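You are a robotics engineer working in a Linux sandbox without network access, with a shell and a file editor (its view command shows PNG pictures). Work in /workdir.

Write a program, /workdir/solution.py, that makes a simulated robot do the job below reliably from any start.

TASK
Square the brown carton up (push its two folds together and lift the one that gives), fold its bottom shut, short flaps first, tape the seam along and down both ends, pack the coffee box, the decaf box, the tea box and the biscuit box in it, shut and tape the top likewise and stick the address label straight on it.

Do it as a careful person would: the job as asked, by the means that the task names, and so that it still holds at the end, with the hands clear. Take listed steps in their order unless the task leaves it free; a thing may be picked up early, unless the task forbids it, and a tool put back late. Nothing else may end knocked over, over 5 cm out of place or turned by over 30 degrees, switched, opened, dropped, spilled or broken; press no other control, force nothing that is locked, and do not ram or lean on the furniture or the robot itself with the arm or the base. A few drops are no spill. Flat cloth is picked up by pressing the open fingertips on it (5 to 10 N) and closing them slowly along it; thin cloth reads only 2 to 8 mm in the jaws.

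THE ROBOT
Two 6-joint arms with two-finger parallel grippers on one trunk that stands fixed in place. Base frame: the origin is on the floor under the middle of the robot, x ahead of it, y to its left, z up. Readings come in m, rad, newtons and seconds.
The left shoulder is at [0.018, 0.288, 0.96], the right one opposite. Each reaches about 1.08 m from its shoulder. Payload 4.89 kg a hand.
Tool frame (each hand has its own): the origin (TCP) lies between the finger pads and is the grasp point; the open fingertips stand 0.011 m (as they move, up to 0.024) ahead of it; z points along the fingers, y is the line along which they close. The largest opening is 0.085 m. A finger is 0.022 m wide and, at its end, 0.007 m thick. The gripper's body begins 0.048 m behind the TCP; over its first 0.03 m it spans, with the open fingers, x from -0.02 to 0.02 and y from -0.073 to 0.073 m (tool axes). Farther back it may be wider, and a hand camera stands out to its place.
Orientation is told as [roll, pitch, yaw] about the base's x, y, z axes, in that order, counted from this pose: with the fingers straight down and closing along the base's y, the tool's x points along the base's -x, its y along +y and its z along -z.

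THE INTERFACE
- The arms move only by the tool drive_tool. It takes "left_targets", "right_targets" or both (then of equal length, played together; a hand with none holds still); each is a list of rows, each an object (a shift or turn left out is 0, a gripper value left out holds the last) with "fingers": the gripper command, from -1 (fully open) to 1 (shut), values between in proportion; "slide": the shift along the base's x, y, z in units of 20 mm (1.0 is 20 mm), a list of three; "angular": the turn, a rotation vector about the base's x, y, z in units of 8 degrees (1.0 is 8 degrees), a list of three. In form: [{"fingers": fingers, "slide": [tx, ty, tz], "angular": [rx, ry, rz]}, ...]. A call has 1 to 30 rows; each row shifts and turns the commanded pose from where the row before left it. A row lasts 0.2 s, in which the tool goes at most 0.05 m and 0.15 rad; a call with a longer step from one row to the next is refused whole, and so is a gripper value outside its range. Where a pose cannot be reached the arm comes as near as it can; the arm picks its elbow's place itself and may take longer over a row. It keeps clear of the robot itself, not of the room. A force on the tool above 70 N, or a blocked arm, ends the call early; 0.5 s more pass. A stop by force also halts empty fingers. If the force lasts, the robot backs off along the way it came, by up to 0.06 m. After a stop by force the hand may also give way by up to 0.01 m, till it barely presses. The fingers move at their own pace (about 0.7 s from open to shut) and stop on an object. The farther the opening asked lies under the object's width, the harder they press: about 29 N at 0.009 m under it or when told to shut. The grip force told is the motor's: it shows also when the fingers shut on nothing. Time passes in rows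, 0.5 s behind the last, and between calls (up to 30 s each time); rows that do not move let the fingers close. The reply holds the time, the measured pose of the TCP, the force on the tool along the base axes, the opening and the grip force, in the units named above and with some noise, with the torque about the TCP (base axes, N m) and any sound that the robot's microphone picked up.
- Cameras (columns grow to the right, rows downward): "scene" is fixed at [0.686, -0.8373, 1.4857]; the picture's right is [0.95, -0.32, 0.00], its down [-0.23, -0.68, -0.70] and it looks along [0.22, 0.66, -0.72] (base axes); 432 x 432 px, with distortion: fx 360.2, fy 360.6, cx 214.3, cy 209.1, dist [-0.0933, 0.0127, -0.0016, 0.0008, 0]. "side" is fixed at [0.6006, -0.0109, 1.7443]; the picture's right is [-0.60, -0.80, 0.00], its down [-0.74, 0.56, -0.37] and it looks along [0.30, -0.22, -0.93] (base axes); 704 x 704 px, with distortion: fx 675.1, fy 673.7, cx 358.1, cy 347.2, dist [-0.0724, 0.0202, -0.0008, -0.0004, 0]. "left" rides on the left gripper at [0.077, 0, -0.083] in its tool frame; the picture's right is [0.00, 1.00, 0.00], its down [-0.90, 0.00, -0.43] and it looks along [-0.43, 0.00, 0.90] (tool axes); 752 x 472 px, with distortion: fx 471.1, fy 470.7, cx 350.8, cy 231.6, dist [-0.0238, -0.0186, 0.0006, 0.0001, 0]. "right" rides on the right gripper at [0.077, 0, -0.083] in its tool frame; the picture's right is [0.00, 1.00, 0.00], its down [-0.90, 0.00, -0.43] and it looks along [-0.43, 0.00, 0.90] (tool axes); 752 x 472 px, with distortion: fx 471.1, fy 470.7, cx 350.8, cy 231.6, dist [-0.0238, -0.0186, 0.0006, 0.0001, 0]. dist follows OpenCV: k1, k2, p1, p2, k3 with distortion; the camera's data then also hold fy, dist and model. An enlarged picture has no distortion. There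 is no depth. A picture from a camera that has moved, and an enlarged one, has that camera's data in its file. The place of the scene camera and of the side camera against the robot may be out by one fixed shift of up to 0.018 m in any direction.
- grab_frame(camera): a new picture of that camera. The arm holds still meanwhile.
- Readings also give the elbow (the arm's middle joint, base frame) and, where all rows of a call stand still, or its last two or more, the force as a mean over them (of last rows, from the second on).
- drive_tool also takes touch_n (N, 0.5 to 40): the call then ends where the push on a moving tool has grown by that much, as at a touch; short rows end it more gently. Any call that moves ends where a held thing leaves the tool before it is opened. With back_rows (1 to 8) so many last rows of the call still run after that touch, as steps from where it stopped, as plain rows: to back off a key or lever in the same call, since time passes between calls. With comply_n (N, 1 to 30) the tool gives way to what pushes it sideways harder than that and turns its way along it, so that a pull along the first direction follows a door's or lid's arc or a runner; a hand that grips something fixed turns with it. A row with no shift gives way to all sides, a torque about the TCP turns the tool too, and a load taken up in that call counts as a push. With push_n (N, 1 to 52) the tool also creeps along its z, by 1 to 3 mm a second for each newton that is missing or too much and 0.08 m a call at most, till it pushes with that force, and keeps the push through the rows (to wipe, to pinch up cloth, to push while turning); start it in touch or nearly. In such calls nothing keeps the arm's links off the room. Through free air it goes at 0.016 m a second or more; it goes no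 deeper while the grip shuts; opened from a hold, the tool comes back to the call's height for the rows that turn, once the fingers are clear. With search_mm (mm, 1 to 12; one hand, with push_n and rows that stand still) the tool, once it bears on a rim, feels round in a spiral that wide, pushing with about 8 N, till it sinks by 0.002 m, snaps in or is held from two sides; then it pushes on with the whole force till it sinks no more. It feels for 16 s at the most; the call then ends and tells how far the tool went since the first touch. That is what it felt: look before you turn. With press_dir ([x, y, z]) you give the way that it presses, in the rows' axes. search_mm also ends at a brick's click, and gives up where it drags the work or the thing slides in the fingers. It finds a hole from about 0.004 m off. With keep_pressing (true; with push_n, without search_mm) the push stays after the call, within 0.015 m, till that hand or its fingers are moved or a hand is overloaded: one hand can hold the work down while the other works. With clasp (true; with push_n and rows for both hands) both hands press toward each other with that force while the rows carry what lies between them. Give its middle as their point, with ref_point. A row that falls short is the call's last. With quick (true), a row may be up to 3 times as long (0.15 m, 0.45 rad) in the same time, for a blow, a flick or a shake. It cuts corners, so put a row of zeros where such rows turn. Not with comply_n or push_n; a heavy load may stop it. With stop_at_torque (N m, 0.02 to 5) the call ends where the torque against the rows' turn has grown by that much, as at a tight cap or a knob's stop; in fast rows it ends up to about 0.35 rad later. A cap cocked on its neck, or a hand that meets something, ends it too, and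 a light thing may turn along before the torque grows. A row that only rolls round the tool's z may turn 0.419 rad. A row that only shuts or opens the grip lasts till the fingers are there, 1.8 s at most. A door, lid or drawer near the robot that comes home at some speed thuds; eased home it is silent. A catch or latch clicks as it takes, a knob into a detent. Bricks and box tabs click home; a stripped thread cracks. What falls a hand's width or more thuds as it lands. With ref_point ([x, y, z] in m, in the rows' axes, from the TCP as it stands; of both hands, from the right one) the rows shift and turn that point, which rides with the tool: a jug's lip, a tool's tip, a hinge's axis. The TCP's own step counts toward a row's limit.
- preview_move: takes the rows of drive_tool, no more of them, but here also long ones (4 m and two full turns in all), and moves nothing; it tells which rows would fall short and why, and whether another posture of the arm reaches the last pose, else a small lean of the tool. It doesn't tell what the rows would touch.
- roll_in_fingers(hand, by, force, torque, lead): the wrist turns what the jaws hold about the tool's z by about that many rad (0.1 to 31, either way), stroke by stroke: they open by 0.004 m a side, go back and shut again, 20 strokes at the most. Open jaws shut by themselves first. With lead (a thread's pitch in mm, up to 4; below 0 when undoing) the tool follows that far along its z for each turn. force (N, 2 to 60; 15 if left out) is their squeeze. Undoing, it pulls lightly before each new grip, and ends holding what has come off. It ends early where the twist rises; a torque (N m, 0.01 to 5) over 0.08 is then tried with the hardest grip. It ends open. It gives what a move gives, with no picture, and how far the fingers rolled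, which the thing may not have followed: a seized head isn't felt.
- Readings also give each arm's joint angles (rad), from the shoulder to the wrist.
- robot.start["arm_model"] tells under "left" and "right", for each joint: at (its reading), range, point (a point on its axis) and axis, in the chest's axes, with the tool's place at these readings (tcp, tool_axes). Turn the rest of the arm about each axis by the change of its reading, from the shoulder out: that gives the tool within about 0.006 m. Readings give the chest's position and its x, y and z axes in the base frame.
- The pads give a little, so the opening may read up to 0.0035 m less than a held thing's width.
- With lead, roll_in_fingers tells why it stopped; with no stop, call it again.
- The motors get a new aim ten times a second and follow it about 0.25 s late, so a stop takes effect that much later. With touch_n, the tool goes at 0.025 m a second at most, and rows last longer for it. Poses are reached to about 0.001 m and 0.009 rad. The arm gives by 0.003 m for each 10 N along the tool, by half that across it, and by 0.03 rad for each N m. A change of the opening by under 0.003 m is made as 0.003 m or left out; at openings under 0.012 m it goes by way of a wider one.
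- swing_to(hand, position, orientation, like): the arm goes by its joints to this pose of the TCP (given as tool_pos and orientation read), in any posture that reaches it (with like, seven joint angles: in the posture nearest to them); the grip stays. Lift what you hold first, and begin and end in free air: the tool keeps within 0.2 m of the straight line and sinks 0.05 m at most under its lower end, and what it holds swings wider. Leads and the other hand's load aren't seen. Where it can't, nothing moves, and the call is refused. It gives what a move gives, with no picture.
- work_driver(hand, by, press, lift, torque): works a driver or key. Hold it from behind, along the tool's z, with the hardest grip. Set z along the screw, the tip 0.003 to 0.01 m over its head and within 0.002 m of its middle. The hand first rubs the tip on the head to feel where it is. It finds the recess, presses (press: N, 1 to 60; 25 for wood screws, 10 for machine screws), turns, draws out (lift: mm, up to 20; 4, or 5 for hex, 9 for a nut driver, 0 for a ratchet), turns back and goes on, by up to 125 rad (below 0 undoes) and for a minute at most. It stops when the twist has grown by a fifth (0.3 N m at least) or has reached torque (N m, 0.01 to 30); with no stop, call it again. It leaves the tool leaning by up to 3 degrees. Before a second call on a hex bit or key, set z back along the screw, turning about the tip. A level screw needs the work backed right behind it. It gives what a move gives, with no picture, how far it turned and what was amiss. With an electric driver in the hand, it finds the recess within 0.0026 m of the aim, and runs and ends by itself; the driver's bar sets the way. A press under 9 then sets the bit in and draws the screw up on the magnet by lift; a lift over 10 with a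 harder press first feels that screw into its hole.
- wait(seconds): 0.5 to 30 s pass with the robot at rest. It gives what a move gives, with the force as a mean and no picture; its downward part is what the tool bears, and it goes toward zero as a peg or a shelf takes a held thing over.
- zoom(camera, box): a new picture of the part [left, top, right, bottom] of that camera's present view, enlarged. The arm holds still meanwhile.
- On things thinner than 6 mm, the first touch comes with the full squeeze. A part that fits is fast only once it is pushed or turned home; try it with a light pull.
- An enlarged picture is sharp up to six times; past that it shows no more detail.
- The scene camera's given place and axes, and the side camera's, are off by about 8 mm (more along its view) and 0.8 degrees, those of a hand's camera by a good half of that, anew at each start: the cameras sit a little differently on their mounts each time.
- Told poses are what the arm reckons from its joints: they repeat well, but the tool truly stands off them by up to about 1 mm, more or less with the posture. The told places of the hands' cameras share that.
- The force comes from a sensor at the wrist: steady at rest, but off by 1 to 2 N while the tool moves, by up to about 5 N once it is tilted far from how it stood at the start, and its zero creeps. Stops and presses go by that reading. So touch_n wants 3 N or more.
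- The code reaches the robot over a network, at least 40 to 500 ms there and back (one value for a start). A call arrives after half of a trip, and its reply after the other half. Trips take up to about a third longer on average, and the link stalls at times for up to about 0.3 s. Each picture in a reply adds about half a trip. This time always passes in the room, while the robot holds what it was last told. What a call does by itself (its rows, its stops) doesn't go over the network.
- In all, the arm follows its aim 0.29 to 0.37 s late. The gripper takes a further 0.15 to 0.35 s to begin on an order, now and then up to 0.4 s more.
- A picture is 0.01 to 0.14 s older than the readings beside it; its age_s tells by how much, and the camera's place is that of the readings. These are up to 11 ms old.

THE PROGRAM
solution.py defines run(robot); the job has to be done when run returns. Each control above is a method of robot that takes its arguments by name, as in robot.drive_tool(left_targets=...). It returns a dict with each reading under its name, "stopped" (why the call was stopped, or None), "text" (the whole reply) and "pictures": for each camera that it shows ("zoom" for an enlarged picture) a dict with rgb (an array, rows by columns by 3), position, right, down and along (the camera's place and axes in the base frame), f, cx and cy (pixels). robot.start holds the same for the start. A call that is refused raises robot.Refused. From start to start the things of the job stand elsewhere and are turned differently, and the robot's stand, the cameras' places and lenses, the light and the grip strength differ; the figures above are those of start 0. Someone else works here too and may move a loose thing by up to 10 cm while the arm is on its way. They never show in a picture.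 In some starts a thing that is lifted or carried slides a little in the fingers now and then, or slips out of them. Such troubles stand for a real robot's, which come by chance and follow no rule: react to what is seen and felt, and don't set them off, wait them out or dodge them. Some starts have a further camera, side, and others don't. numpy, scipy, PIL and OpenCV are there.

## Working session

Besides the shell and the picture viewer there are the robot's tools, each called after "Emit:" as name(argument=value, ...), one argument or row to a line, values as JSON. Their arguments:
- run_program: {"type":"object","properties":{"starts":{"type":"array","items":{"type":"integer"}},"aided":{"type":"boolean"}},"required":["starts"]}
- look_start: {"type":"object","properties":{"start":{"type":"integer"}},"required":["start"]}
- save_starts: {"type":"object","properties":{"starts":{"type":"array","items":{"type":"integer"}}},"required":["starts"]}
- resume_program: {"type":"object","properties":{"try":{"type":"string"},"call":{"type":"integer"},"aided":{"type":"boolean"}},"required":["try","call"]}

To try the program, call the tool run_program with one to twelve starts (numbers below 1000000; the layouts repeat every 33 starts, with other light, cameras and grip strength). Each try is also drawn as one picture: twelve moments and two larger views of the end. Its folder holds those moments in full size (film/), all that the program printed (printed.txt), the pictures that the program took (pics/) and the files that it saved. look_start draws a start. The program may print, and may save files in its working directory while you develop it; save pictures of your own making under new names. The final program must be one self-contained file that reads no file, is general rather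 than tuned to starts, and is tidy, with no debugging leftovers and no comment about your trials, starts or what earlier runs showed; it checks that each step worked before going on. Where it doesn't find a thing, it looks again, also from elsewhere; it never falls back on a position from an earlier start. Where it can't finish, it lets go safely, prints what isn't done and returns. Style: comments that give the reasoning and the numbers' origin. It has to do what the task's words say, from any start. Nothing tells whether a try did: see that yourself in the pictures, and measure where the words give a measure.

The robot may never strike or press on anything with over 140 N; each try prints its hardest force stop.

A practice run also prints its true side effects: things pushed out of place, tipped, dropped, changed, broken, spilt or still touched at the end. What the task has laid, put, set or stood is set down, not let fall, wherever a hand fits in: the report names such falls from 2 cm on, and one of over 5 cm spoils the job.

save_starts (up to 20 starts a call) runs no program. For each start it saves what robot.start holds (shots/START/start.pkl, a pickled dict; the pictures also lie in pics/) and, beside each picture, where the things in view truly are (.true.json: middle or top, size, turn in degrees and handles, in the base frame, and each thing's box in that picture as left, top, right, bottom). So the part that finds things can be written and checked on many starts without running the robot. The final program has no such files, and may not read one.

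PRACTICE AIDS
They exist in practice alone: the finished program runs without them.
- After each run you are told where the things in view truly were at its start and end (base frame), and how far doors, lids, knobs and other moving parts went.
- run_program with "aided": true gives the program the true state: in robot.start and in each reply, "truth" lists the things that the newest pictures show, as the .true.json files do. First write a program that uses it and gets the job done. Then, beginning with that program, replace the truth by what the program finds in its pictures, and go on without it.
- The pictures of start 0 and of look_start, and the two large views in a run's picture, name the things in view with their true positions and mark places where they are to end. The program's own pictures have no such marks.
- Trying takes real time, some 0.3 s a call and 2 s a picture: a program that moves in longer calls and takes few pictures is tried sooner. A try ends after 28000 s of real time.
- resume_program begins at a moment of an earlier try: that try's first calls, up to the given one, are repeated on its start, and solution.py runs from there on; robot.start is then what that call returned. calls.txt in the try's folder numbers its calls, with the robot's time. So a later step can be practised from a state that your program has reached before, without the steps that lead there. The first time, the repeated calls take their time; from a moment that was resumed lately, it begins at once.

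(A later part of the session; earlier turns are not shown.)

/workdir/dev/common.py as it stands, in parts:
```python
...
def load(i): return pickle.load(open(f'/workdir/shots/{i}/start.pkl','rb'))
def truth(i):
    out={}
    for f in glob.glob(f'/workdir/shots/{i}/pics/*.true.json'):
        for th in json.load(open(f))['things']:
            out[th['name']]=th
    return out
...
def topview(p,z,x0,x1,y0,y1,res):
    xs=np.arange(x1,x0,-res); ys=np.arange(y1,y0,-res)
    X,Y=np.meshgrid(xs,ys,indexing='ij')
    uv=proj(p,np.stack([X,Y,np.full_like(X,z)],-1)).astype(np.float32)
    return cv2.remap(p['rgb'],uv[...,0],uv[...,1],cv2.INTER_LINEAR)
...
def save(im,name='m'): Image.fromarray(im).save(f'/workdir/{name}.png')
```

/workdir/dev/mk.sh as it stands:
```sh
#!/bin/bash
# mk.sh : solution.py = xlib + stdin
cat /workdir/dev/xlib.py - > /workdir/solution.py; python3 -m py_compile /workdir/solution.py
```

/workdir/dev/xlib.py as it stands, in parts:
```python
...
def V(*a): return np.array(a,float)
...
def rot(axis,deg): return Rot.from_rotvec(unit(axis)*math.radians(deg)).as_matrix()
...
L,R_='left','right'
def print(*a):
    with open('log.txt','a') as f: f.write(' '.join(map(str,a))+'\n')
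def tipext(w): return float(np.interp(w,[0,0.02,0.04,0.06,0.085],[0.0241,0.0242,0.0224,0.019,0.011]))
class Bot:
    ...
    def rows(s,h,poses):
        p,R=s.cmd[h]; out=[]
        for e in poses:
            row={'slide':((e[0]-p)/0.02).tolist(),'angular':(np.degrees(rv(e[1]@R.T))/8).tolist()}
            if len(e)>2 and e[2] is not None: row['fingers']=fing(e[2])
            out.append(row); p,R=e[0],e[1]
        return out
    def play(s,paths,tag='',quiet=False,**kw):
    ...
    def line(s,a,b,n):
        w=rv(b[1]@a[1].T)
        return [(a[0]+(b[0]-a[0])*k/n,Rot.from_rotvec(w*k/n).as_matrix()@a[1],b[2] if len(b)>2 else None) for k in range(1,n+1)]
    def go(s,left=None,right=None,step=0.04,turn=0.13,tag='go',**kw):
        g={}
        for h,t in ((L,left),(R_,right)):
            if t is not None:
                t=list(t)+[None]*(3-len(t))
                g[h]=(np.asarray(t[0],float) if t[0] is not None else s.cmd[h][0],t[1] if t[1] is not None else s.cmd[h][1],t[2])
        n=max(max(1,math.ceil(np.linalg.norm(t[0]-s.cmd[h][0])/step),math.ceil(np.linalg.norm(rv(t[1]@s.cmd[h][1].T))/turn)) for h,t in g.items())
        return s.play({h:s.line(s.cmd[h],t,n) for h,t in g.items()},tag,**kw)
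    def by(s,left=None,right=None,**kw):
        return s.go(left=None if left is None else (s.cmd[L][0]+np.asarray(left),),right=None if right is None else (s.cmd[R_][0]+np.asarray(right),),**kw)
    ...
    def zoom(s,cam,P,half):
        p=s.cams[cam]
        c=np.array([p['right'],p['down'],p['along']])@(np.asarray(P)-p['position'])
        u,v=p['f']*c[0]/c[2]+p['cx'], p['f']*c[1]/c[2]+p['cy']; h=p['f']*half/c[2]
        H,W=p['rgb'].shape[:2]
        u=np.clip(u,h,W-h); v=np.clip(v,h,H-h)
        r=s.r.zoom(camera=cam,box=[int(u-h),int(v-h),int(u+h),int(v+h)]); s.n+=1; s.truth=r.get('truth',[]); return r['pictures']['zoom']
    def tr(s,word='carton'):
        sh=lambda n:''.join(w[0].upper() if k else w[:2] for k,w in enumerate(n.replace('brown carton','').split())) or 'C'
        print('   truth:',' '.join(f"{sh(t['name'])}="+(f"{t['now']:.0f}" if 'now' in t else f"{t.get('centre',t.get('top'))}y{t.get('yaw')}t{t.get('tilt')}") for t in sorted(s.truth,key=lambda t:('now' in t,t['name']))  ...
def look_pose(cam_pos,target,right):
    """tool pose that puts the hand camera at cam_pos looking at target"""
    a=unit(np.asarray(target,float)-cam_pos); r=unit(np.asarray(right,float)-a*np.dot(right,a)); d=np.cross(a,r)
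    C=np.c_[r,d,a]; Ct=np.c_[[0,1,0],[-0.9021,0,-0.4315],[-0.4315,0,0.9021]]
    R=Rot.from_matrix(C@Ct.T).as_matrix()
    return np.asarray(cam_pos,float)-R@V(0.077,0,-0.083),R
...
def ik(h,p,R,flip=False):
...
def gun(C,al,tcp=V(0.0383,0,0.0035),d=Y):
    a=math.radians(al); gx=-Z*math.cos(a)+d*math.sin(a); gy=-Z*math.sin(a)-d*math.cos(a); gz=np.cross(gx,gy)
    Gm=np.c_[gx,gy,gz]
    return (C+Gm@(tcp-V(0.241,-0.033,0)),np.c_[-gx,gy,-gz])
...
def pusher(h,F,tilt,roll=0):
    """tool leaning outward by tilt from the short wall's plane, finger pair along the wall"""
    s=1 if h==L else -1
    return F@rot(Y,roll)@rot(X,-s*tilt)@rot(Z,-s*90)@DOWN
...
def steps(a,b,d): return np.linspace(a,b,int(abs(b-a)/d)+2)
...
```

Emit:
resume_program(
  try="027_start10",
  call=129,
  aided=true,
)

```text
start 10: the program ran to its end; ended at 204 s after 20 calls; force stops 0; side effects: parcel back bottom is still touched; parcel front bottom is still touched; parcel gun is still touched; picture: runs/028_start10/film.png
truly, at the start (base frame, m): brown carton middle [0.668, -0.135, 0.742], turned -81.0 degrees; coffee box middle [0.874, 0.213, 0.761], turned 178.0 degrees; brown carton inside top [0.623, -0.142, 0.818], turned -81.0 degrees; decaf box middle [0.603, 0.089, 0.761], turned -105.0 degrees; tea box middle [0.734, 0.113, 0.76], turned -42.0 degrees; biscuit box middle [0.618, 0.244, 0.759], turned -51.0 degrees; address label middle [0.91, 0.062, 0.815], turned -69.0 degrees; brown carton back wall middle [0.691, -0.284, 0.751], turned to 178.0 degrees (shut 90.0, open 0.0); brown carton right wall middle [0.696, -0.318, 0.744], turned to 2.0 degrees (shut 90.0, open 0.0); brown carton back bottom flap middle [0.603, -0.297, 0.751], turned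 to 0.0 degrees (shut 90.0, open 0.0); brown carton right bottom flap middle [0.612, -0.331, 0.744], turned to -0.0 degrees (shut 90.0, open 0.0); brown carton back top flap middle [0.778, -0.27, 0.751], turned to 0.0 degrees (shut 90.0, open 0.0); brown carton front bottom flap middle [0.58, -0.149, 0.742], turned to 0.0 degrees (shut 90.0, open 0.0); brown carton left wall middle [0.662, -0.101, 0.748], turned to 2.0 degrees (shut 90.0, open 0.0); brown carton front top flap middle [0.755, -0.122, 0.742], turned to 0.0 degrees (shut 90.0, open 0.0); brown carton left bottom flap middle [0.578, -0.114, 0.748], turned to 0.0 degrees (shut 90.0, open 0.0)
truly, at the end (base frame, m): brown carton middle [0.582, -0.12, 0.866], turned -80.0 degrees; coffee box middle [0.874, 0.213, 0.761], turned 178.0 degrees; brown carton inside top [0.658, -0.107, 0.911], turned -80.0 degrees; decaf box middle [0.603, 0.089, 0.761], turned -105.0 degrees; tea box middle [0.734, 0.113, 0.76], turned -42.0 degrees; biscuit box middle [0.618, 0.244, 0.759], turned -51.0 degrees; address label middle [0.91, 0.062, 0.815], turned -69.0 degrees; brown carton left bottom flap middle [0.645, -0.036, 0.913], turned to 90.0 degrees (shut 90.0, open 0.0); brown carton left wall middle [0.639, 0.002, 0.866], turned to 88.6 degrees (shut 90.0, open 0.0); red tape gun middle [0.662, -0.158, 1.082], turned -85.0 degrees; brown carton front bottom flap middle [0.62, -0.113, 0.917], turned to 90.3 degrees (shut 90.0, open 0.0); brown carton back bottom flap middle [0.697, -0.104, 0.917], turned to 90.3 degrees (shut 90.0, open 0.0); brown carton back wall middle [0.734, -0.097, 0.866], turned to 91.4 degrees (shut 90.0, open 0.0); brown carton left top flap middle [0.639, 0.002, 0.781], turned to 0.0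 degrees (shut 90.0, open 0.0); brown carton right bottom flap middle [0.672, -0.181, 0.913], turned to 90.0 degrees (shut 90.0, open 0.0); brown carton front top flap middle [0.58, -0.12, 0.778], turned to -2.9 degrees (shut 90.0, open 0.0)
truly, parts that move: brown carton back wall turns from 90 (shut) to 0 (open) degrees: 178 at the start, 91.3 to 178 on the way, 91.4 at the end; brown carton right wall turns from 90 (shut) to 0 (open) degrees: 2 at the start, 2 to 2 on the way, 2 at the end; brown carton back bottom flap turns from 90 (shut) to 0 (open) degrees: 0 at the start, 0 to 90.3 on the way, 90.3 at the end; brown carton right bottom flap turns from 90 (shut) to 0 (open) degrees: -0 at the start, -0 to 90 on the way, 90 at the end; brown carton back top flap turns from 90 (shut) to 0 (open) degrees: 0 at the start, 0 to 0 on the way, 0 at the end; brown carton front bottom flap turns from 90 (shut) to 0 (open) degrees: 0 at the start, 0 to 90.3 on the way, 90.3 at the end; brown carton left wall turns from 90 (shut) to 0 (open) degrees: 2 at the start, 2 to 88.7 on the way, 88.6 at the end; brown carton front top flap turns from 90 (shut) to 0 (open) degrees: 0 at the start, -2.9 to 0 on the way, -2.9 at the end
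```

```bash
cd /workdir; W=190 dev/l 70 | sed 's/in=[^ ]* [^ ]* [^ ]* //'; python3 dev/mont.py last 4 300 zoom | tail -1;  ls runs/028*/pics | grep png | tr '\n' ' '
```

```text
/workdir/runs/028_start10/
[1] go t=178.2 | R p=[ 0.7097 -0.4352  0.9715] e=[0 0 0] F=[-0.8 -1.  -4.2] w=0.022
[3] go t=181.4 | R p=[ 0.7034 -0.4002  0.9712] e=[ 2 -9  0] F=[-0.3 -1.1 -5.7] w=0.022
     >> ['heard: rip', 'stopped in row 12 (right hand): the force on the tool changed by as much as was asked; the commanded pose now ']
dy 0.0058238025106260105
[4] go t=183.3 | L p=[ 0.6379 -0.0076  0.9374] e=[ 1  0 10] F=[-2.1  0.4 19.9] w=0.0628
   truth: C=[0.581, -0.12, 0.866]y-80.0t90 baBF=90 baW=91 frBF=90 frTF=-2 leBF=90 leTF=0 leW=89 riBF=90
[6] go t=185.8 | R p=[ 0.7024 -0.3956  0.9725] e=[ 1 -3  1] F=[  0.5 -11.2  -3.3] w=0.0224
[7] wait t=187.3 | L p=[ 0.6383 -0.0061  0.9373] e=[ 1  2 10] F=[-2.5  5.6 20.9] w=0.0628 | R p=[ 0.7024 -0.3956  0.9725] e=[ 1 -3  1] F=[  0.3 -11.6  -3.6] w=0.0224
[9] go t=190.4 | R p=[ 0.7022 -0.394   1.0113] e=[ 1 -2  0] F=[-0.1 -7.8 -5.4] w=0.0224
     >> ['heard: rip, rip']
   truth: C=[0.582, -0.118, 0.868]y-80.0t90 baBF=90 baW=91 frBF=90 frTF=-3 leBF=90 leTF=0 leW=89 riBF=90
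[12] edge t=194.2 | R p=[ 0.6827 -0.2863  1.1236] e=[0 1 0] F=[-0.6 -0.3 -4.7] w=0.022
     >> ['heard: rip']
[14] go t=199.9 | R p=[ 0.6654 -0.1955  1.1333] e=[-2  0  0] F=[ 0.1 -0.3 -4.8] w=0.022
   truth: C=[0.582, -0.12, 0.866]y-80.0t90 baBF=90 baW=91 frBF=90 frTF=-3 leBF=90 leTF=0 leW=89 riBF=90
[16] go t=203.8 | R p=[ 0.6554 -0.1367  1.1327] e=[-1  0 -1] F=[-1.1 -0.9 -5. ] w=0.022
     >> ['heard: snap']
   truth: C=[0.582, -0.12, 0.866]y-80.0t90 baBF=90 baW=91 frBF=90 frTF=-3 leBF=90 leTF=0 leW=89 riBF=90
/workdir/runs/028_start10 9
164_right.png 165_side.png 166_scene.png 168_zoom.png 171_zoom.png 175_zoom.png 177_zoom.png 178_zoom.png 180_zoom.png 183_zoom.png 185_zoom.png 186_zoom.png 
```

View /workdir/m.png

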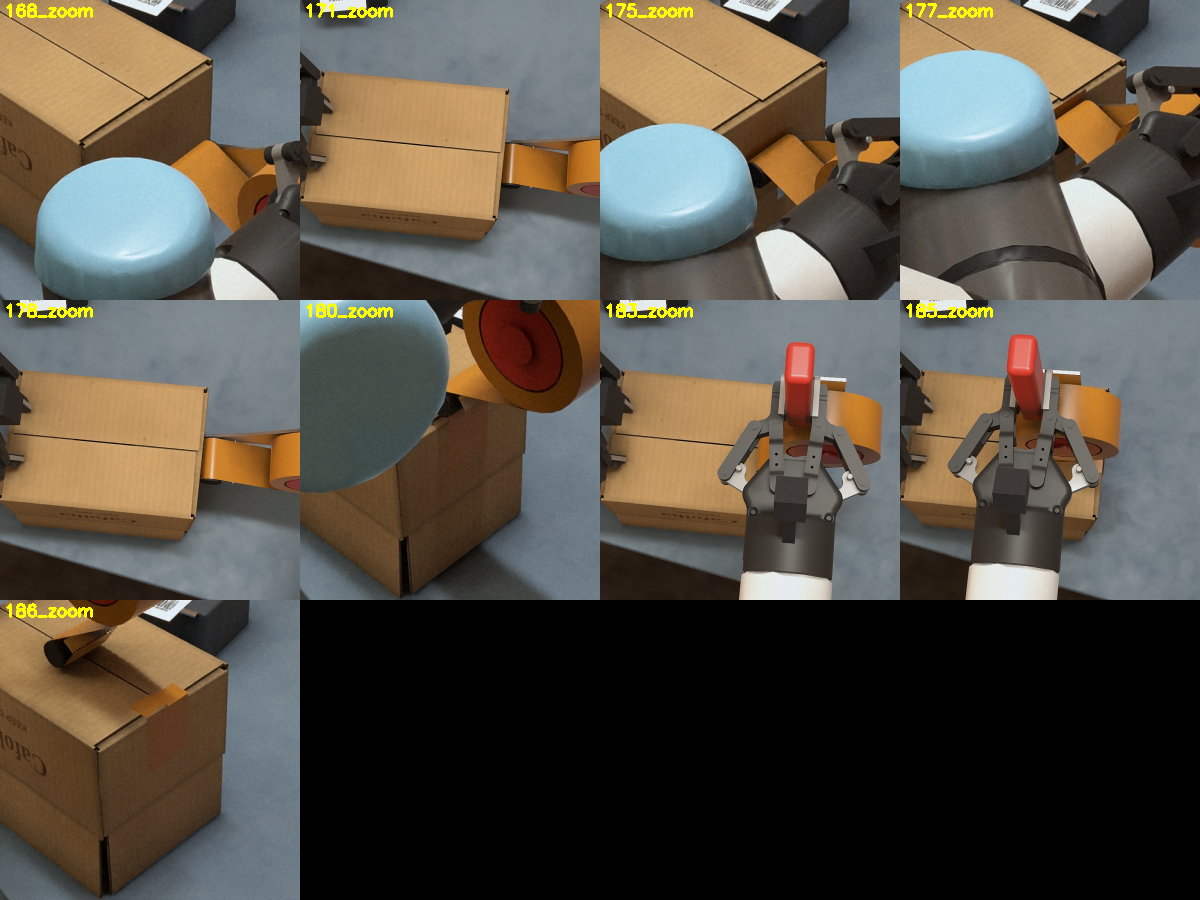

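```bash
cd /workdir
dev/mk.sh <<'E'
def run(robot):
    b=Bot(robot); b.cams={c:robot.grab_frame(camera=c)['pictures'][c] for c in ('side','scene')}
    F=rot(Z,10); ex,ey=F[:,0],F[:,1]; S=V(0.658,-0.107,0.866)
    def look(): b.zoom('side',S+V(0,0,0.06),0.19); b.tr()
    RH=pusher(L,F,20); w=0.06
    hold=lambda z: (S+ey*0.085+Z*(0.0545+z)-RH@V(-0.011,0,tipext(w)),RH,w)
    g=lambda C,a: gun(C,a,V(0.046,0,0.0035),ey)
    C=S-ey*0.1255
    b.go(right=g(C-ey*0.02,50),step=0.02)
    b.go(right=g(C+ey*0.015,50),touch_n=4,step=0.004)
    dy=(b.cmd[R_][0]-g(C,50)[0])@ey; print('dy',dy)
    b.go(left=hold(-0.007),step=0.002)
    C=C+ey*(dy+0.005)
    b.go(right=g(C,50),step=0.002)
    b.go(right=g(C+Z*0.05,50),step=0.005)
    E=S-ey*0.1135+Z*0.0545
    arc=lambda a,r: E+r*(-ey*math.cos(math.radians(a))+Z*math.sin(math.radians(a)))
    b.play({R_:[g(arc(a,np.interp(a,[0,90],[0.007-dy,0.009])),np.interp(a,[0,90],[50,15])) for a in steps(0,90,8)]},'edge')
    b.go(right=g(E+ey*0.02+Z*0.009,15),step=0.005)
    b.go(right=g(E+ey*0.11+Z*0.009,15),step=0.006); look()
    b.go(left=hold(0.03),step=0.01); look(); b.by(left=ey*0.25+Z*0.1)
    E2=S+ey*0.1135+Z*0.0545
    b.go(right=g(E2-ey*0.05+Z*0.009,10),step=0.006)
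    b.go(right=g(E2+Z*0.009,-30),step=0.005); look()
    arc=lambda a,r: E2+r*(ey*math.sin(math.radians(a))+Z*math.cos(math.radians(a)))
    for a0,a1 in ((0,45),(45,90)):
        b.play({R_:[g(arc(a,0.009),np.interp(a,[0,90],[-30,-60])) for a in steps(a0,a1,8)]},'edge2')
    look()
    for z in (0.02,0.04,0.055): b.go(right=g(E2+ey*0.008-Z*z,-60),step=0.004); look()
    b.go(right=g(E2+ey*0.008-Z*0.055,-35),turn=0.05)
    for d in (0.02,0.04,0.06,0.09): b.go(right=g(E2+ey*(0.012+d)-Z*(0.055+d*0.3),-35),step=0.006)
    b.by(right=Z*0.15+ey*0.03); look(); b.zoom('scene',S,0.19)
    p,R=look_pose(S+ey*0.3+Z*0.12+ex*0.1,S+ey*0.11,-ex); print(ik(L,p,R))
E
```

```text
(no output)
```

Emit:
resume_program(
  try="027_start10",
  call=129,
  aided=true,
)

```text
start 10: the program ran to its end; ended at 236 s after 36 calls; force stops 1, the hardest at 87 N; side effects: parcel gun is still touched; picture: runs/029_start10/film.png
truly, at the start (base frame, m): brown carton middle [0.668, -0.135, 0.742], turned -81.0 degrees; coffee box middle [0.874, 0.213, 0.761], turned 178.0 degrees; brown carton inside top [0.623, -0.142, 0.818], turned -81.0 degrees; decaf box middle [0.603, 0.089, 0.761], turned -105.0 degrees; tea box middle [0.734, 0.113, 0.76], turned -42.0 degrees; biscuit box middle [0.618, 0.244, 0.759], turned -51.0 degrees; address label middle [0.91, 0.062, 0.815], turned -69.0 degrees; brown carton back wall middle [0.691, -0.284, 0.751], turned to 178.0 degrees (shut 90.0, open 0.0); brown carton right wall middle [0.696, -0.318, 0.744], turned to 2.0 degrees (shut 90.0, open 0.0); brown carton back bottom flap middle [0.603, -0.297, 0.751], turned to 0.0 degrees (shut 90.0, open 0.0); brown carton right bottom flap middle [0.612, -0.331,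 0.744], turned to -0.0 degrees (shut 90.0, open 0.0); brown carton back top flap middle [0.778, -0.27, 0.751], turned to 0.0 degrees (shut 90.0, open 0.0); brown carton front bottom flap middle [0.58, -0.149, 0.742], turned to 0.0 degrees (shut 90.0, open 0.0); brown carton left wall middle [0.662, -0.101, 0.748], turned to 2.0 degrees (shut 90.0, open 0.0); brown carton front top flap middle [0.755, -0.122, 0.742], turned to 0.0 degrees (shut 90.0, open 0.0); brown carton left bottom flap middle [0.578, -0.114, 0.748], turned to 0.0 degrees (shut 90.0, open 0.0)
truly, at the end (base frame, m): brown carton middle [0.579, -0.127, 0.866], turned -80.0 degrees; coffee box middle [0.874, 0.213, 0.761], turned 178.0 degrees; brown carton inside top [0.654, -0.113, 0.911], turned -80.0 degrees; decaf box middle [0.603, 0.089, 0.761], turned -105.0 degrees; tea box middle [0.734, 0.113, 0.76], turned -42.0 degrees; biscuit box middle [0.618, 0.244, 0.759], turned -51.0 degrees; address label middle [0.91, 0.062, 0.815], turned -69.0 degrees; red tape gun middle [0.626, 0.136, 1.034], turned -71.0 degrees; brown carton left bottom flap middle [0.641, -0.042, 0.913], turned to 90.0 degrees (shut 90.0, open 0.0); brown carton left wall middle [0.635, -0.005, 0.866], turned to 88.5 degrees (shut 90.0, open 0.0); brown carton front bottom flap middle [0.616, -0.12, 0.917], turned to 90.3 degrees (shut 90.0, open 0.0); brown carton back bottom flap middle [0.693, -0.11, 0.917], turned to 90.3 degrees (shut 90.0, open 0.0); brown carton left top flap middle [0.635, -0.005, 0.782], turned to 0.0 degrees (shut 90.0, open 0.0); brown carton back wall middle [0.731, -0.103, 0.866], turned to 91.5 degrees (shut 90.0, open 0.0); brown carton right bottom flap middle [0.669, -0.187, 0.913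], turned to 90.0 degrees (shut 90.0, open 0.0)
truly, parts that move: brown carton back wall turns from 90 (shut) to 0 (open) degrees: 178 at the start, 91.3 to 178 on the way, 91.5 at the end; brown carton right wall turns from 90 (shut) to 0 (open) degrees: 2 at the start, 2 to 88.5 on the way, 88.5 at the end; brown carton back bottom flap turns from 90 (shut) to 0 (open) degrees: 0 at the start, 0 to 90.3 on the way, 90.3 at the end; brown carton right bottom flap turns from 90 (shut) to 0 (open) degrees: -0 at the start, -0 to 90 on the way, 90 at the end; brown carton back top flap turns from 90 (shut) to 0 (open) degrees: 0 at the start, 0 to 6.5 on the way, 2 at the end; brown carton front bottom flap turns from 90 (shut) to 0 (open) degrees: 0 at the start, 0 to 90.3 on the way, 90.3 at the end; brown carton left wall turns from 90 (shut) to 0 (open) degrees: 2 at the start, 2 to 88.7 on the way, 88.5 at the end; brown carton front top flap turns from 90 (shut) to 0 (open) degrees: 0 at the start, -4.5 to 0.3 on the way, 0.3 at the end
```

```bash
cd /workdir; W=130 dev/l 70 | sed 's/in=[^ ]* [^ ]* [^ ]* //'; python3 dev/mont.py last 5 240 zoom | tail -1
```

```text
/workdir/runs/029_start10/
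[1] go t=178.3 | R p=[ 0.7098 -0.4181  0.9664] e=[0 1 0] F=[-0.8 -1.  -4.4] w=0.022
[2] go t=180.4 | R p=[ 0.7071 -0.4     0.966 ] e=[  4 -16   0] F=[-0.8 -1.8 -4.3] w=0.022
     >> ['heard: rip', 'stopped in row 7 (right hand): the force on the tool changed by as much as was asked; the commanded pose n
dy -0.0009841396281667018
[3] go t=182.3 | L p=[ 0.6411 -0.0065  0.9373] e=[ 1  0 10] F=[-2.8 -1.3 20.4] w=0.0628
[4] go t=184.2 | R p=[ 0.7046 -0.3965  0.9664] e=[-1 -1  0] F=[-0.7 -6.7 -3.8] w=0.022
[5] go t=187.2 | R p=[ 0.7047 -0.3957  1.0162] e=[-1  0  0] F=[-0.8 -4.9 -5.2] w=0.022
     >> ['heard: rip']
[6] edge t=190.4 | R p=[ 0.6875 -0.3001  1.109 ] e=[-1  0  0] F=[-0.7 -0.9 -4.2] w=0.022
     >> ['heard: rip']
[7] go t=191.9 | R p=[ 0.6849 -0.2808  1.1095] e=[0 0 0] F=[-0.7 -1.  -3. ] w=0.022
[8] go t=195.8 | R p=[ 0.6684 -0.1925  1.1091] e=[-1  0  0] F=[-0.5 -1.  -1.4] w=0.022
     >> ['heard: snap']
   truth: C=[0.585, -0.12, 0.866]y-80.0t90 baBF=90 baW=92 frBF=90 frTF=-4 leBF=90 leTF=0 leW=8
[10] go t=197.7 | L p=[ 0.641  -0.0061  0.9573] e=[ 1  1 -7] F=[ 0.4  0.2 -0.8] w=0.0596
     >> ['heard: rip', 'stopped in row 4 (left hand): the held thing left the tool; the commanded pose is now the measured one']
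[11] go t=198.6 | L p=[ 0.6403 -0.007   0.9644] e=[0 0 0] F=[0.6 0.  0.1] w=0.0596
   truth: C=[0.579, -0.121, 0.866]y-80.0t90 baBF=90 baTF=2 baW=92 frBF=90 leBF=90 leTF=0 leW=
[13] go t=200.9 | L p=[0.5967 0.2397 1.0646] e=[0 0 0] F=[-0.1 -0.2  0. ] w=0.0596
[14] go t=205.2 | R p=[ 0.6537 -0.1113  1.1158] e=[-1 -1  0] F=[-0.6 -1.7 -5. ] w=0.022
[15] go t=211.9 | R p=[0.6298 0.0328 1.1215] e=[ 0 -1  6] F=[-0.3 -1.5  8.2] w=0.022
     >> ['heard: snap, rip, rip']
[16] go t=214.2 | R p=[0.6231 0.0713 1.116 ] e=[ 0 -1  1] F=[-0.5 -1.3 -5. ] w=0.022
   truth: C=[0.578, -0.121, 0.866]y-80.0t90 baBF=90 baW=92 frBF=90 leBF=90 leTF=0 leW=88 riBF
[18] edge2 t=216.5 | R p=[0.615  0.1225 1.0893] e=[ 1 -1  1] F=[-1.5 -0.9 -4.1] w=0.022
[19] edge2 t=218.6 | R p=[0.6072 0.162  1.048 ] e=[ 0 -1  1] F=[-0.7 -0.6 -3.7] w=0.022
   truth: C=[0.578, -0.121, 0.866]y-80.0t90 baBF=90 baW=92 frBF=90 frTF=0 leBF=90 leTF=0 leW=
[21] go t=220.7 | R p=[0.6076 0.1612 1.0287] e=[ 1 -1  2] F=[ 0.1 -1.1 -4. ] w=0.022
   truth: C=[0.578, -0.123, 0.866]y-80.0t90 baBF=90 baW=92 frBF=90 frTF=0 leBF=90 leTF=0 leW=
[23] go t=222.8 | R p=[0.6078 0.1608 1.0083] e=[ 1 -1  2] F=[ 0.2 -0.5 -3.6] w=0.022
   truth: C=[0.578, -0.124, 0.866]y-80.0t90 baBF=90 baW=92 frBF=90 frTF=0 leBF=90 leTF=0 leW=8
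[25] go t=224.5 | R p=[0.6073 0.1613 0.9939] e=[ 0 -1  2] F=[ 0.  -0.9 -4.4] w=0.022
   truth: C=[0.578, -0.124, 0.866]y-80.0t90 baBF=90 baW=92 frBF=90 frTF=0 leBF=90 leTF=0 leW=8
[27] go t=227.2 | R p=[0.6189 0.0946 1.0458] e=[ 0 -1  2] F=[-0.5  0.1 -4.9] w=0.022
[28] go t=228.9 | R p=[0.6148 0.1183 1.0393] e=[ 0 -1  1] F=[-0.5 -1.7 -4.7] w=0.022
[29] go t=230.4 | R p=[0.6115 0.1373 1.0339] e=[ 0 -2  2] F=[-0.8 -1.1 -4.3] w=0.022
[30] go t=231.9 | R p=[0.6075 0.1573 1.0275] e=[ 0 -1  1] F=[-0.3 -0.9 -4.9] w=0.022
     >> ['heard: snap']
[31] go t=233.8 | R p=[0.6028 0.1867 1.0187] e=[ 0 -1  2] F=[ 0.1 -0.9 -4.9] w=0.022
[32] go t=235.2 | R p=[0.6019 0.1979 1.0908] e=[  5 -20 -76] F=[ 0.1 -4.7 -7.2] w=0.022
     >> ['stops so far: 1, the hardest at 87 N', 'stopped in row 4 (right hand): the force on the tool passed its limit at 87 N (t
   truth: C=[0.579, -0.127, 0.866]y-80.0t90 baBF=90 baW=92 frBF=90 leBF=90 leTF=0 leW=88 riBF
{'q': array([-0.1281,  0.8158,  1.3855,  0.8592,  0.3384,  0.4357]), 'slack': 0.18804239802891198, 'wrist': array([0.7209, 0.37  ,
/workdir/runs/029_start10 9
```

View /workdir/m.png

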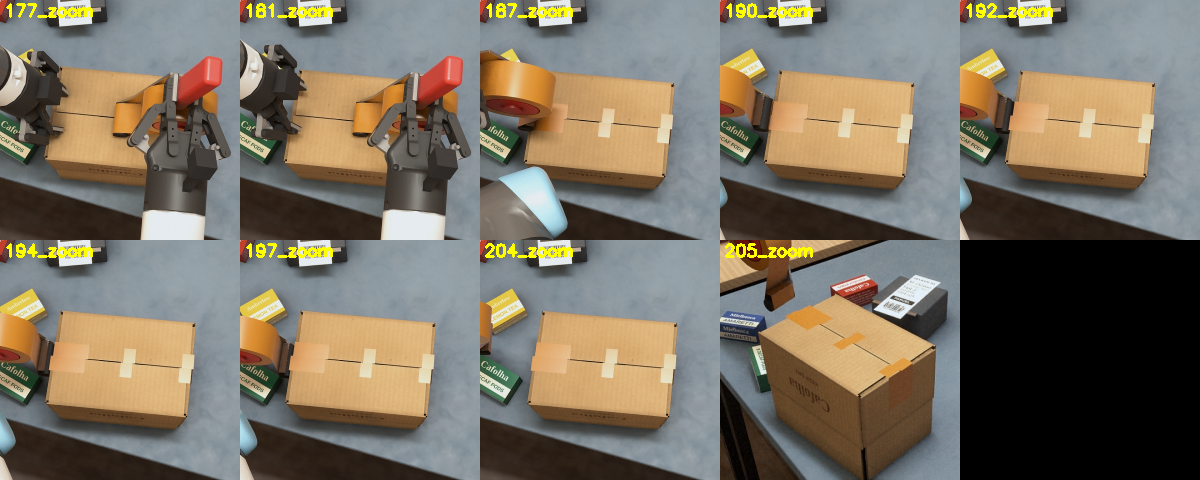

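```bash
cd /workdir
python3 - <<'E'
import json,glob,sys
sys.path.insert(0,'dev')
import common, inspect
print(inspect.getsource(common))
print(open('shots/10/pics/000_side.true.json').read()[:1500])
E
```

```text
import pickle, json, numpy as np, cv2, glob, os
from PIL import Image
def load(i): return pickle.load(open(f'/workdir/shots/{i}/start.pkl','rb'))
def truth(i):
    out={}
    for f in glob.glob(f'/workdir/shots/{i}/pics/*.true.json'):
        for th in json.load(open(f))['things']:
            out[th['name']]=th
    return out
def K(p): return np.array([[p['f'],0,p['cx']],[0,p.get('fy',p['f']),p['cy']],[0,0,1.]])
def Rm(p): return np.array([p['right'],p['down'],p['along']],float)
def proj(p,P):
    P=np.asarray(P,float); sh=P.shape[:-1]
    c=(P.reshape(-1,3)-np.asarray(p['position']))@Rm(p).T
    x=c[:,0]/c[:,2]; y=c[:,1]/c[:,2]
    if 'dist' in p:
        k1,k2,p1,p2,k3=p['dist']; r2=x*x+y*y
        g=1+k1*r2+k2*r2**2+k3*r2**3
        x,y=x*g+2*p1*x*y+p2*(r2+2*x*x), y*g+p1*(r2+2*y*y)+2*p2*x*y
    return np.stack([p['f']*x+p['cx'],p.get('fy',p['f'])*y+p['cy']],-1).reshape(sh+(2,))
def ray(p,uv):
    uv=np.asarray(uv,float).reshape(-1,1,2)
    n=cv2.undistortPoints(uv,K(p),np.asarray(p.get('dist',np.zeros(5)),float)).reshape(-1,2)
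    d=np.c_[n,np.ones(len(n))]@Rm(p)
    return d/np.linalg.norm(d,axis=1,keepdims=True)
def onz(p,uv,z):
    d=ray(p,uv); o=np.asarray(p['position'])
    return o+d*((z-o[2])/d[:,2:3])
def topview(p,z,x0,x1,y0,y1,res):
    xs=np.arange(x1,x0,-res); ys=np.arange(y1,y0,-res)
    X,Y=np.meshgrid(xs,ys,indexing='ij')
    uv=proj(p,np.stack([X,Y,np.full_like(X,z)],-1)).astype(np.float32)
    return cv2.remap(p['rgb'],uv[...,0],uv[...,1],cv2.INTER_LINEAR)
def loadpic(path):
    p=json.load(open(path.replace('.png','.json')))
    p['rgb']=np.array(Image.open(path).convert('RGB'))
    return p
def planeview(p,O,ex,ey,x0,x1,y0,y1,res,grid=0.01):
    """picture resampled on plane O+x*ex+y*ey; x right, y up"""
    xs=np.arange(x0,x1,res); ys=np.arange(y1,y0,-res)
    Xg,Yg=np.meshgrid(xs,ys)
    P=np.asarray(O)+Xg[...,None]*np.asarray(ex)+Yg[...,None]*np.asarray(ey)
    uv=proj(p,P).astype(np.float32)
    im=cv2.remap(p['rgb'],uv[...,0],uv[...,1],cv2.INTER_CUBIC)
    if grid:
        o=im.copy()
        for x in np.arange(np.ceil(x0/grid)*grid,x1,grid):
            u=int(round((x-x0)/res)); cv2.line(o,(u,0),(u,im.shape[0]),(0,255,255),1)
            cv2.putText(im,f'{x*1000:.0f}',(u+2,12),0,0.38,(255,255,0),1)
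        for y in np.arange(np.ceil(y0/grid)*grid,y1,grid):
            v=int(round((y1-y)/res)); cv2.line(o,(0,v),(im.shape[1],v),(0,255,255),1)
            cv2.putText(im,f'{y*1000:.0f}',(2,v-2),0,0.38,(255,255,0),1)
        im=cv2.addWeighted(im,0.75,o,0.25,0)
    return im
def run(n): return glob.glob(f'/workdir/runs/{n}*')[0]
def save(im,name='m'): Image.fromarray(im).save(f'/workdir/{name}.png')

{"time_s": 0.0, "things": [{"name": "brown carton", "centre": [0.668, -0.135, 0.742], "size": [0.22, 0.101, 0.004], "yaw": -81.0, "tilt": 0, "foot_top_z": [0.74, 0.743]}, {"name": "coffee box", "centre": [0.874, 0.213, 0.761], "size": [0.09, 0.056, 0.042], "yaw": 178.0, "tilt": 0, "foot_top_z": [0.74, 0.782], "box": [176, 195, 229, 258]}, {"name": "brown carton inside", "top": [0.623, -0.142, 0.818], "size": [0.208, 0.138], "yaw": -81.0}, {"name": "decaf box", "centre": [0.603, 0.089, 0.761], "size": [0.09, 0.056, 0.042], "yaw": -105.0, "tilt": 0, "foot_top_z": [0.74, 0.782], "box": [184, 359, 253, 420]}, {"name": "tea box", "centre": [0.734, 0.113, 0.76], "size": [0.075, 0.052, 0.04], "yaw": -42.0, "tilt": 0, "foot_top_z": [0.74, 0.78], "box": [201, 286, 259, 340]}, {"name": "biscuit box", "centre": [0.618, 0.244, 0.759], "size": [0.085, 0.048, 0.038], "yaw": -51.0, "tilt": 0, "foot_top_z": [0.74, 0.778], "box": [103, 331, 166, 381]}, {"name": "address label", "centre": [0.91, 0.062, 0.815], "size": [0.062, 0.16, 0.0], "yaw": -69.0, "tilt": 0, "foot_top_z": [0.814, 0.816], "box": [266, 172, 309, 261]}, {"name": "brown carton back wall", "centre": [0.691, -0.284, 0.751], "moves": "turns", "axis": [-0.99, -0.15, 0.0], "pivot": [0.708, -0.392, 0.749], "now": 178.0, "shut_open": [90.0, 0.0], "box": [381, 362, 505, 436]}, {"name": "brown carton right wall", "centre": [0.696, -0.318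, 0.744], "moves": "turns", "axis": [-0.99, -0.15, 0.0], "pivot": [0.685, -0.244, 0.743], "now": 2.0
```

```bash
cd /workdir; cat > dev/layouts.py <<'E'
import sys; sys.path.insert(0,'/workdir/dev')
from common import *
out={}
tiles=[]
for i in range(33):
    s=load(i); T=truth(i); p=s['pictures']['side']
    im=topview(p,0.74,0.35,1.35,-0.9,0.6,0.005)
    f=im.astype(float); blue=(f[...,2]>f[...,0]*1.02)&(f.sum(2)>120)
    prof=blue.sum(1); rows=np.where(prof>0.35*prof.max())[0]
    edge=1.35-rows.max()*0.005
    d=dict(edge=round(edge,3))
    for n,t in T.items():
        if 'size' in t and 'centre' in t: d[n]=(t['centre'][0],t['centre'][1],t['yaw'])
    out[i]=d
    im=im.copy(); cv2.putText(im,f'{i} e{edge:.2f}',(2,195),0,0.45,(255,255,0),1); cv2.line(im,(0,rows.max()),(20,rows.max()),(255,0,0),1)
    tiles.append(im[:200,:300])
pickle.dump(out,open('/workdir/dev/layouts.pkl','wb'))
for i,d in out.items():
    e=d['edge']; g=lambda n:('(%3d,%4d,%4d)'%((d[n][0]-e)*1000,d[n][1]*1000,d[n][2]) if n in d else '   none       ')
    print(i,e,'C',g('brown carton'),'G',g('red tape gun'),'L',g('address label'),'B',' '.join('(%d,%d)'%((d[n][0]-e)*100,d[n][1]*100) for n in d if n.endswith('box')))
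tiles+= [np.zeros_like(tiles[0])]*2
save(np.vstack([np.hstack(tiles[k*5:k*5+5]) for k in range(7)]))
E
python3 dev/layouts.py
```

```text
0 0.63 C (205,-292, -63) G    none        L (378,-134, -95) B (10,-8) (29,16) (20,-8) (8,5)
1 0.48 C (225, -86, -94) G    none        L (413,  75,-101) B (7,19) (16,32) (17,10) (29,20)
2 0.575 C (184,-152, -94) G    none        L (368,  42, -84) B (9,13) (8,27) (20,21) (20,5)
3 0.485 C (202,-210, -91) G (210,-558,   3) L (380, -33,-114) B (28,21) (5,7) (6,-3) (24,4)
4 0.595 C (165,-219, -75) G (202,-607,  -2) L (392,  -8, -80) B (9,-5) (9,4) (23,1) (36,15)
5 0.53 C (197, -55, -97) G    none        L (386, 122, -81) B (10,32) (20,15) (8,12) (22,30)
6 0.63 C (117,-163, -94) G    none        L (330,  57,-103) B (7,7) (42,19) (10,26) (19,15)
7 0.58 C (115,-295, -66) G (224,-642,  20) L (345, -34, -92) B (9,-8) (23,-7) (35,-20) (18,8)
8 0.59 C (166,-195, -94) G    none        L (331, -10,-105) B (30,17) (16,23) (18,-1) (7,15)
9 0.585 C (192,-192, -75) G    none        L (406,  25,-108) B (9,7) (12,20) (22,3) (27,12)
10 0.535 C (133,-135, -81) G    none        L (375,  62, -69) B (33,21) (6,8) (19,11) (8,24)
11 0.405 C (376,-275,-101) G    none        L (517, -27, -69) B (25,-4) (32,20) (25,5) (35,-6)
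12 0.595 C (130,-104, -15) G    none        L (342, 258,-105) B (8,12) (11,23) (26,9) (15,34)
13 0.635 C (168,-213, -64) G    none        L (383,  53,-107) B (7,5) (9,14) (22,1) (23,14)
14 0.58 C (209,-194,-112) G    none        L (409,  -8, -93) B (22,0) (6,14) (41,13) (17,12)
15 0.585 C (185,-205, -90) G    none        L (348,  20, -90) B (17,2) (5,18) (17,13) (36,-10)
16 0.53 C (215,-196, -99) G    none        L (365,  98,-117) B (10,10) (11,30) (21,5) (25,26)
17 0.635 C (145,-151,-103) G    none        L (284, 127, -77) B (10,6) (12,19) (19,32) (30,30)
18 0.53 C (276,-140, -63) G (225,-525, -16) L (388, 109, -92) B (6,1) (10,26) (16,7) (27,15)
19 0.635 C (217,-135, -96) G (225,-539,  10) L (351, 119, -87) B (7,5) (6,21) (20,11) (22,24)
20 0.585 C (207,-110, -90) G    none        L (348, 120, -90) B (18,7) (5,26) (19,19) (30,24)
21 0.64 C (214,-189,-129) G    none        L (360,  39,-109) B (19,3) (5,3) (36,19) (20,21)
22 0.38 C (398,-114, -75) G    none        L (575, 156,-105) B (31,35) (30,19) (32,8) (43,16)
23 0.58 C (190,-205, -90) G (209,-606,  10) L (353,  20, -90) B (8,0) (11,11) (20,-3) (24,14)
24 0.505 C (165,-155, -90) G    none        L (327,  70, -90) B (5,4) (5,19) (18,2) (21,17)
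25 0.58 C (166,-197, -85) G    none        L (346,  67, -89) B (6,0) (6,16) (22,4) (24,18)
26 0.49 C (117,-280, -84) G    none        L (387, -60,-111) B (13,-9) (14,5) (20,16) (39,5)
27 0.525 C (202,-142, -78) G (225,-484,  17) L (403, 121, -88) B (15,9) (8,23) (26,19) (15,32)
28 0.59 C (160,-149, -90) G    none        L (376,  36, -73) B (11,28) (14,6) (31,18) (22,16)
29 0.685 C (155,-305, -94) G    none        L (355,  55, -69) B (17,5) (6,17) (18,-6) (7,-8)
30 0.525 C (221,-149, -93) G    none        L (365, 166, -76) B (6,3) (10,26) (18,8) (22,23)
31 0.545 C (149,-137, -59) G (290,-476,   6) L (326, 167,-101) B (7,7) (19,12) (38,2) (10,25)
32 0.635 C ( 88,-235, -79) G    none        L (401, -46,-111) B (28,7) (9,10) (26,-8) (9,-4)
```

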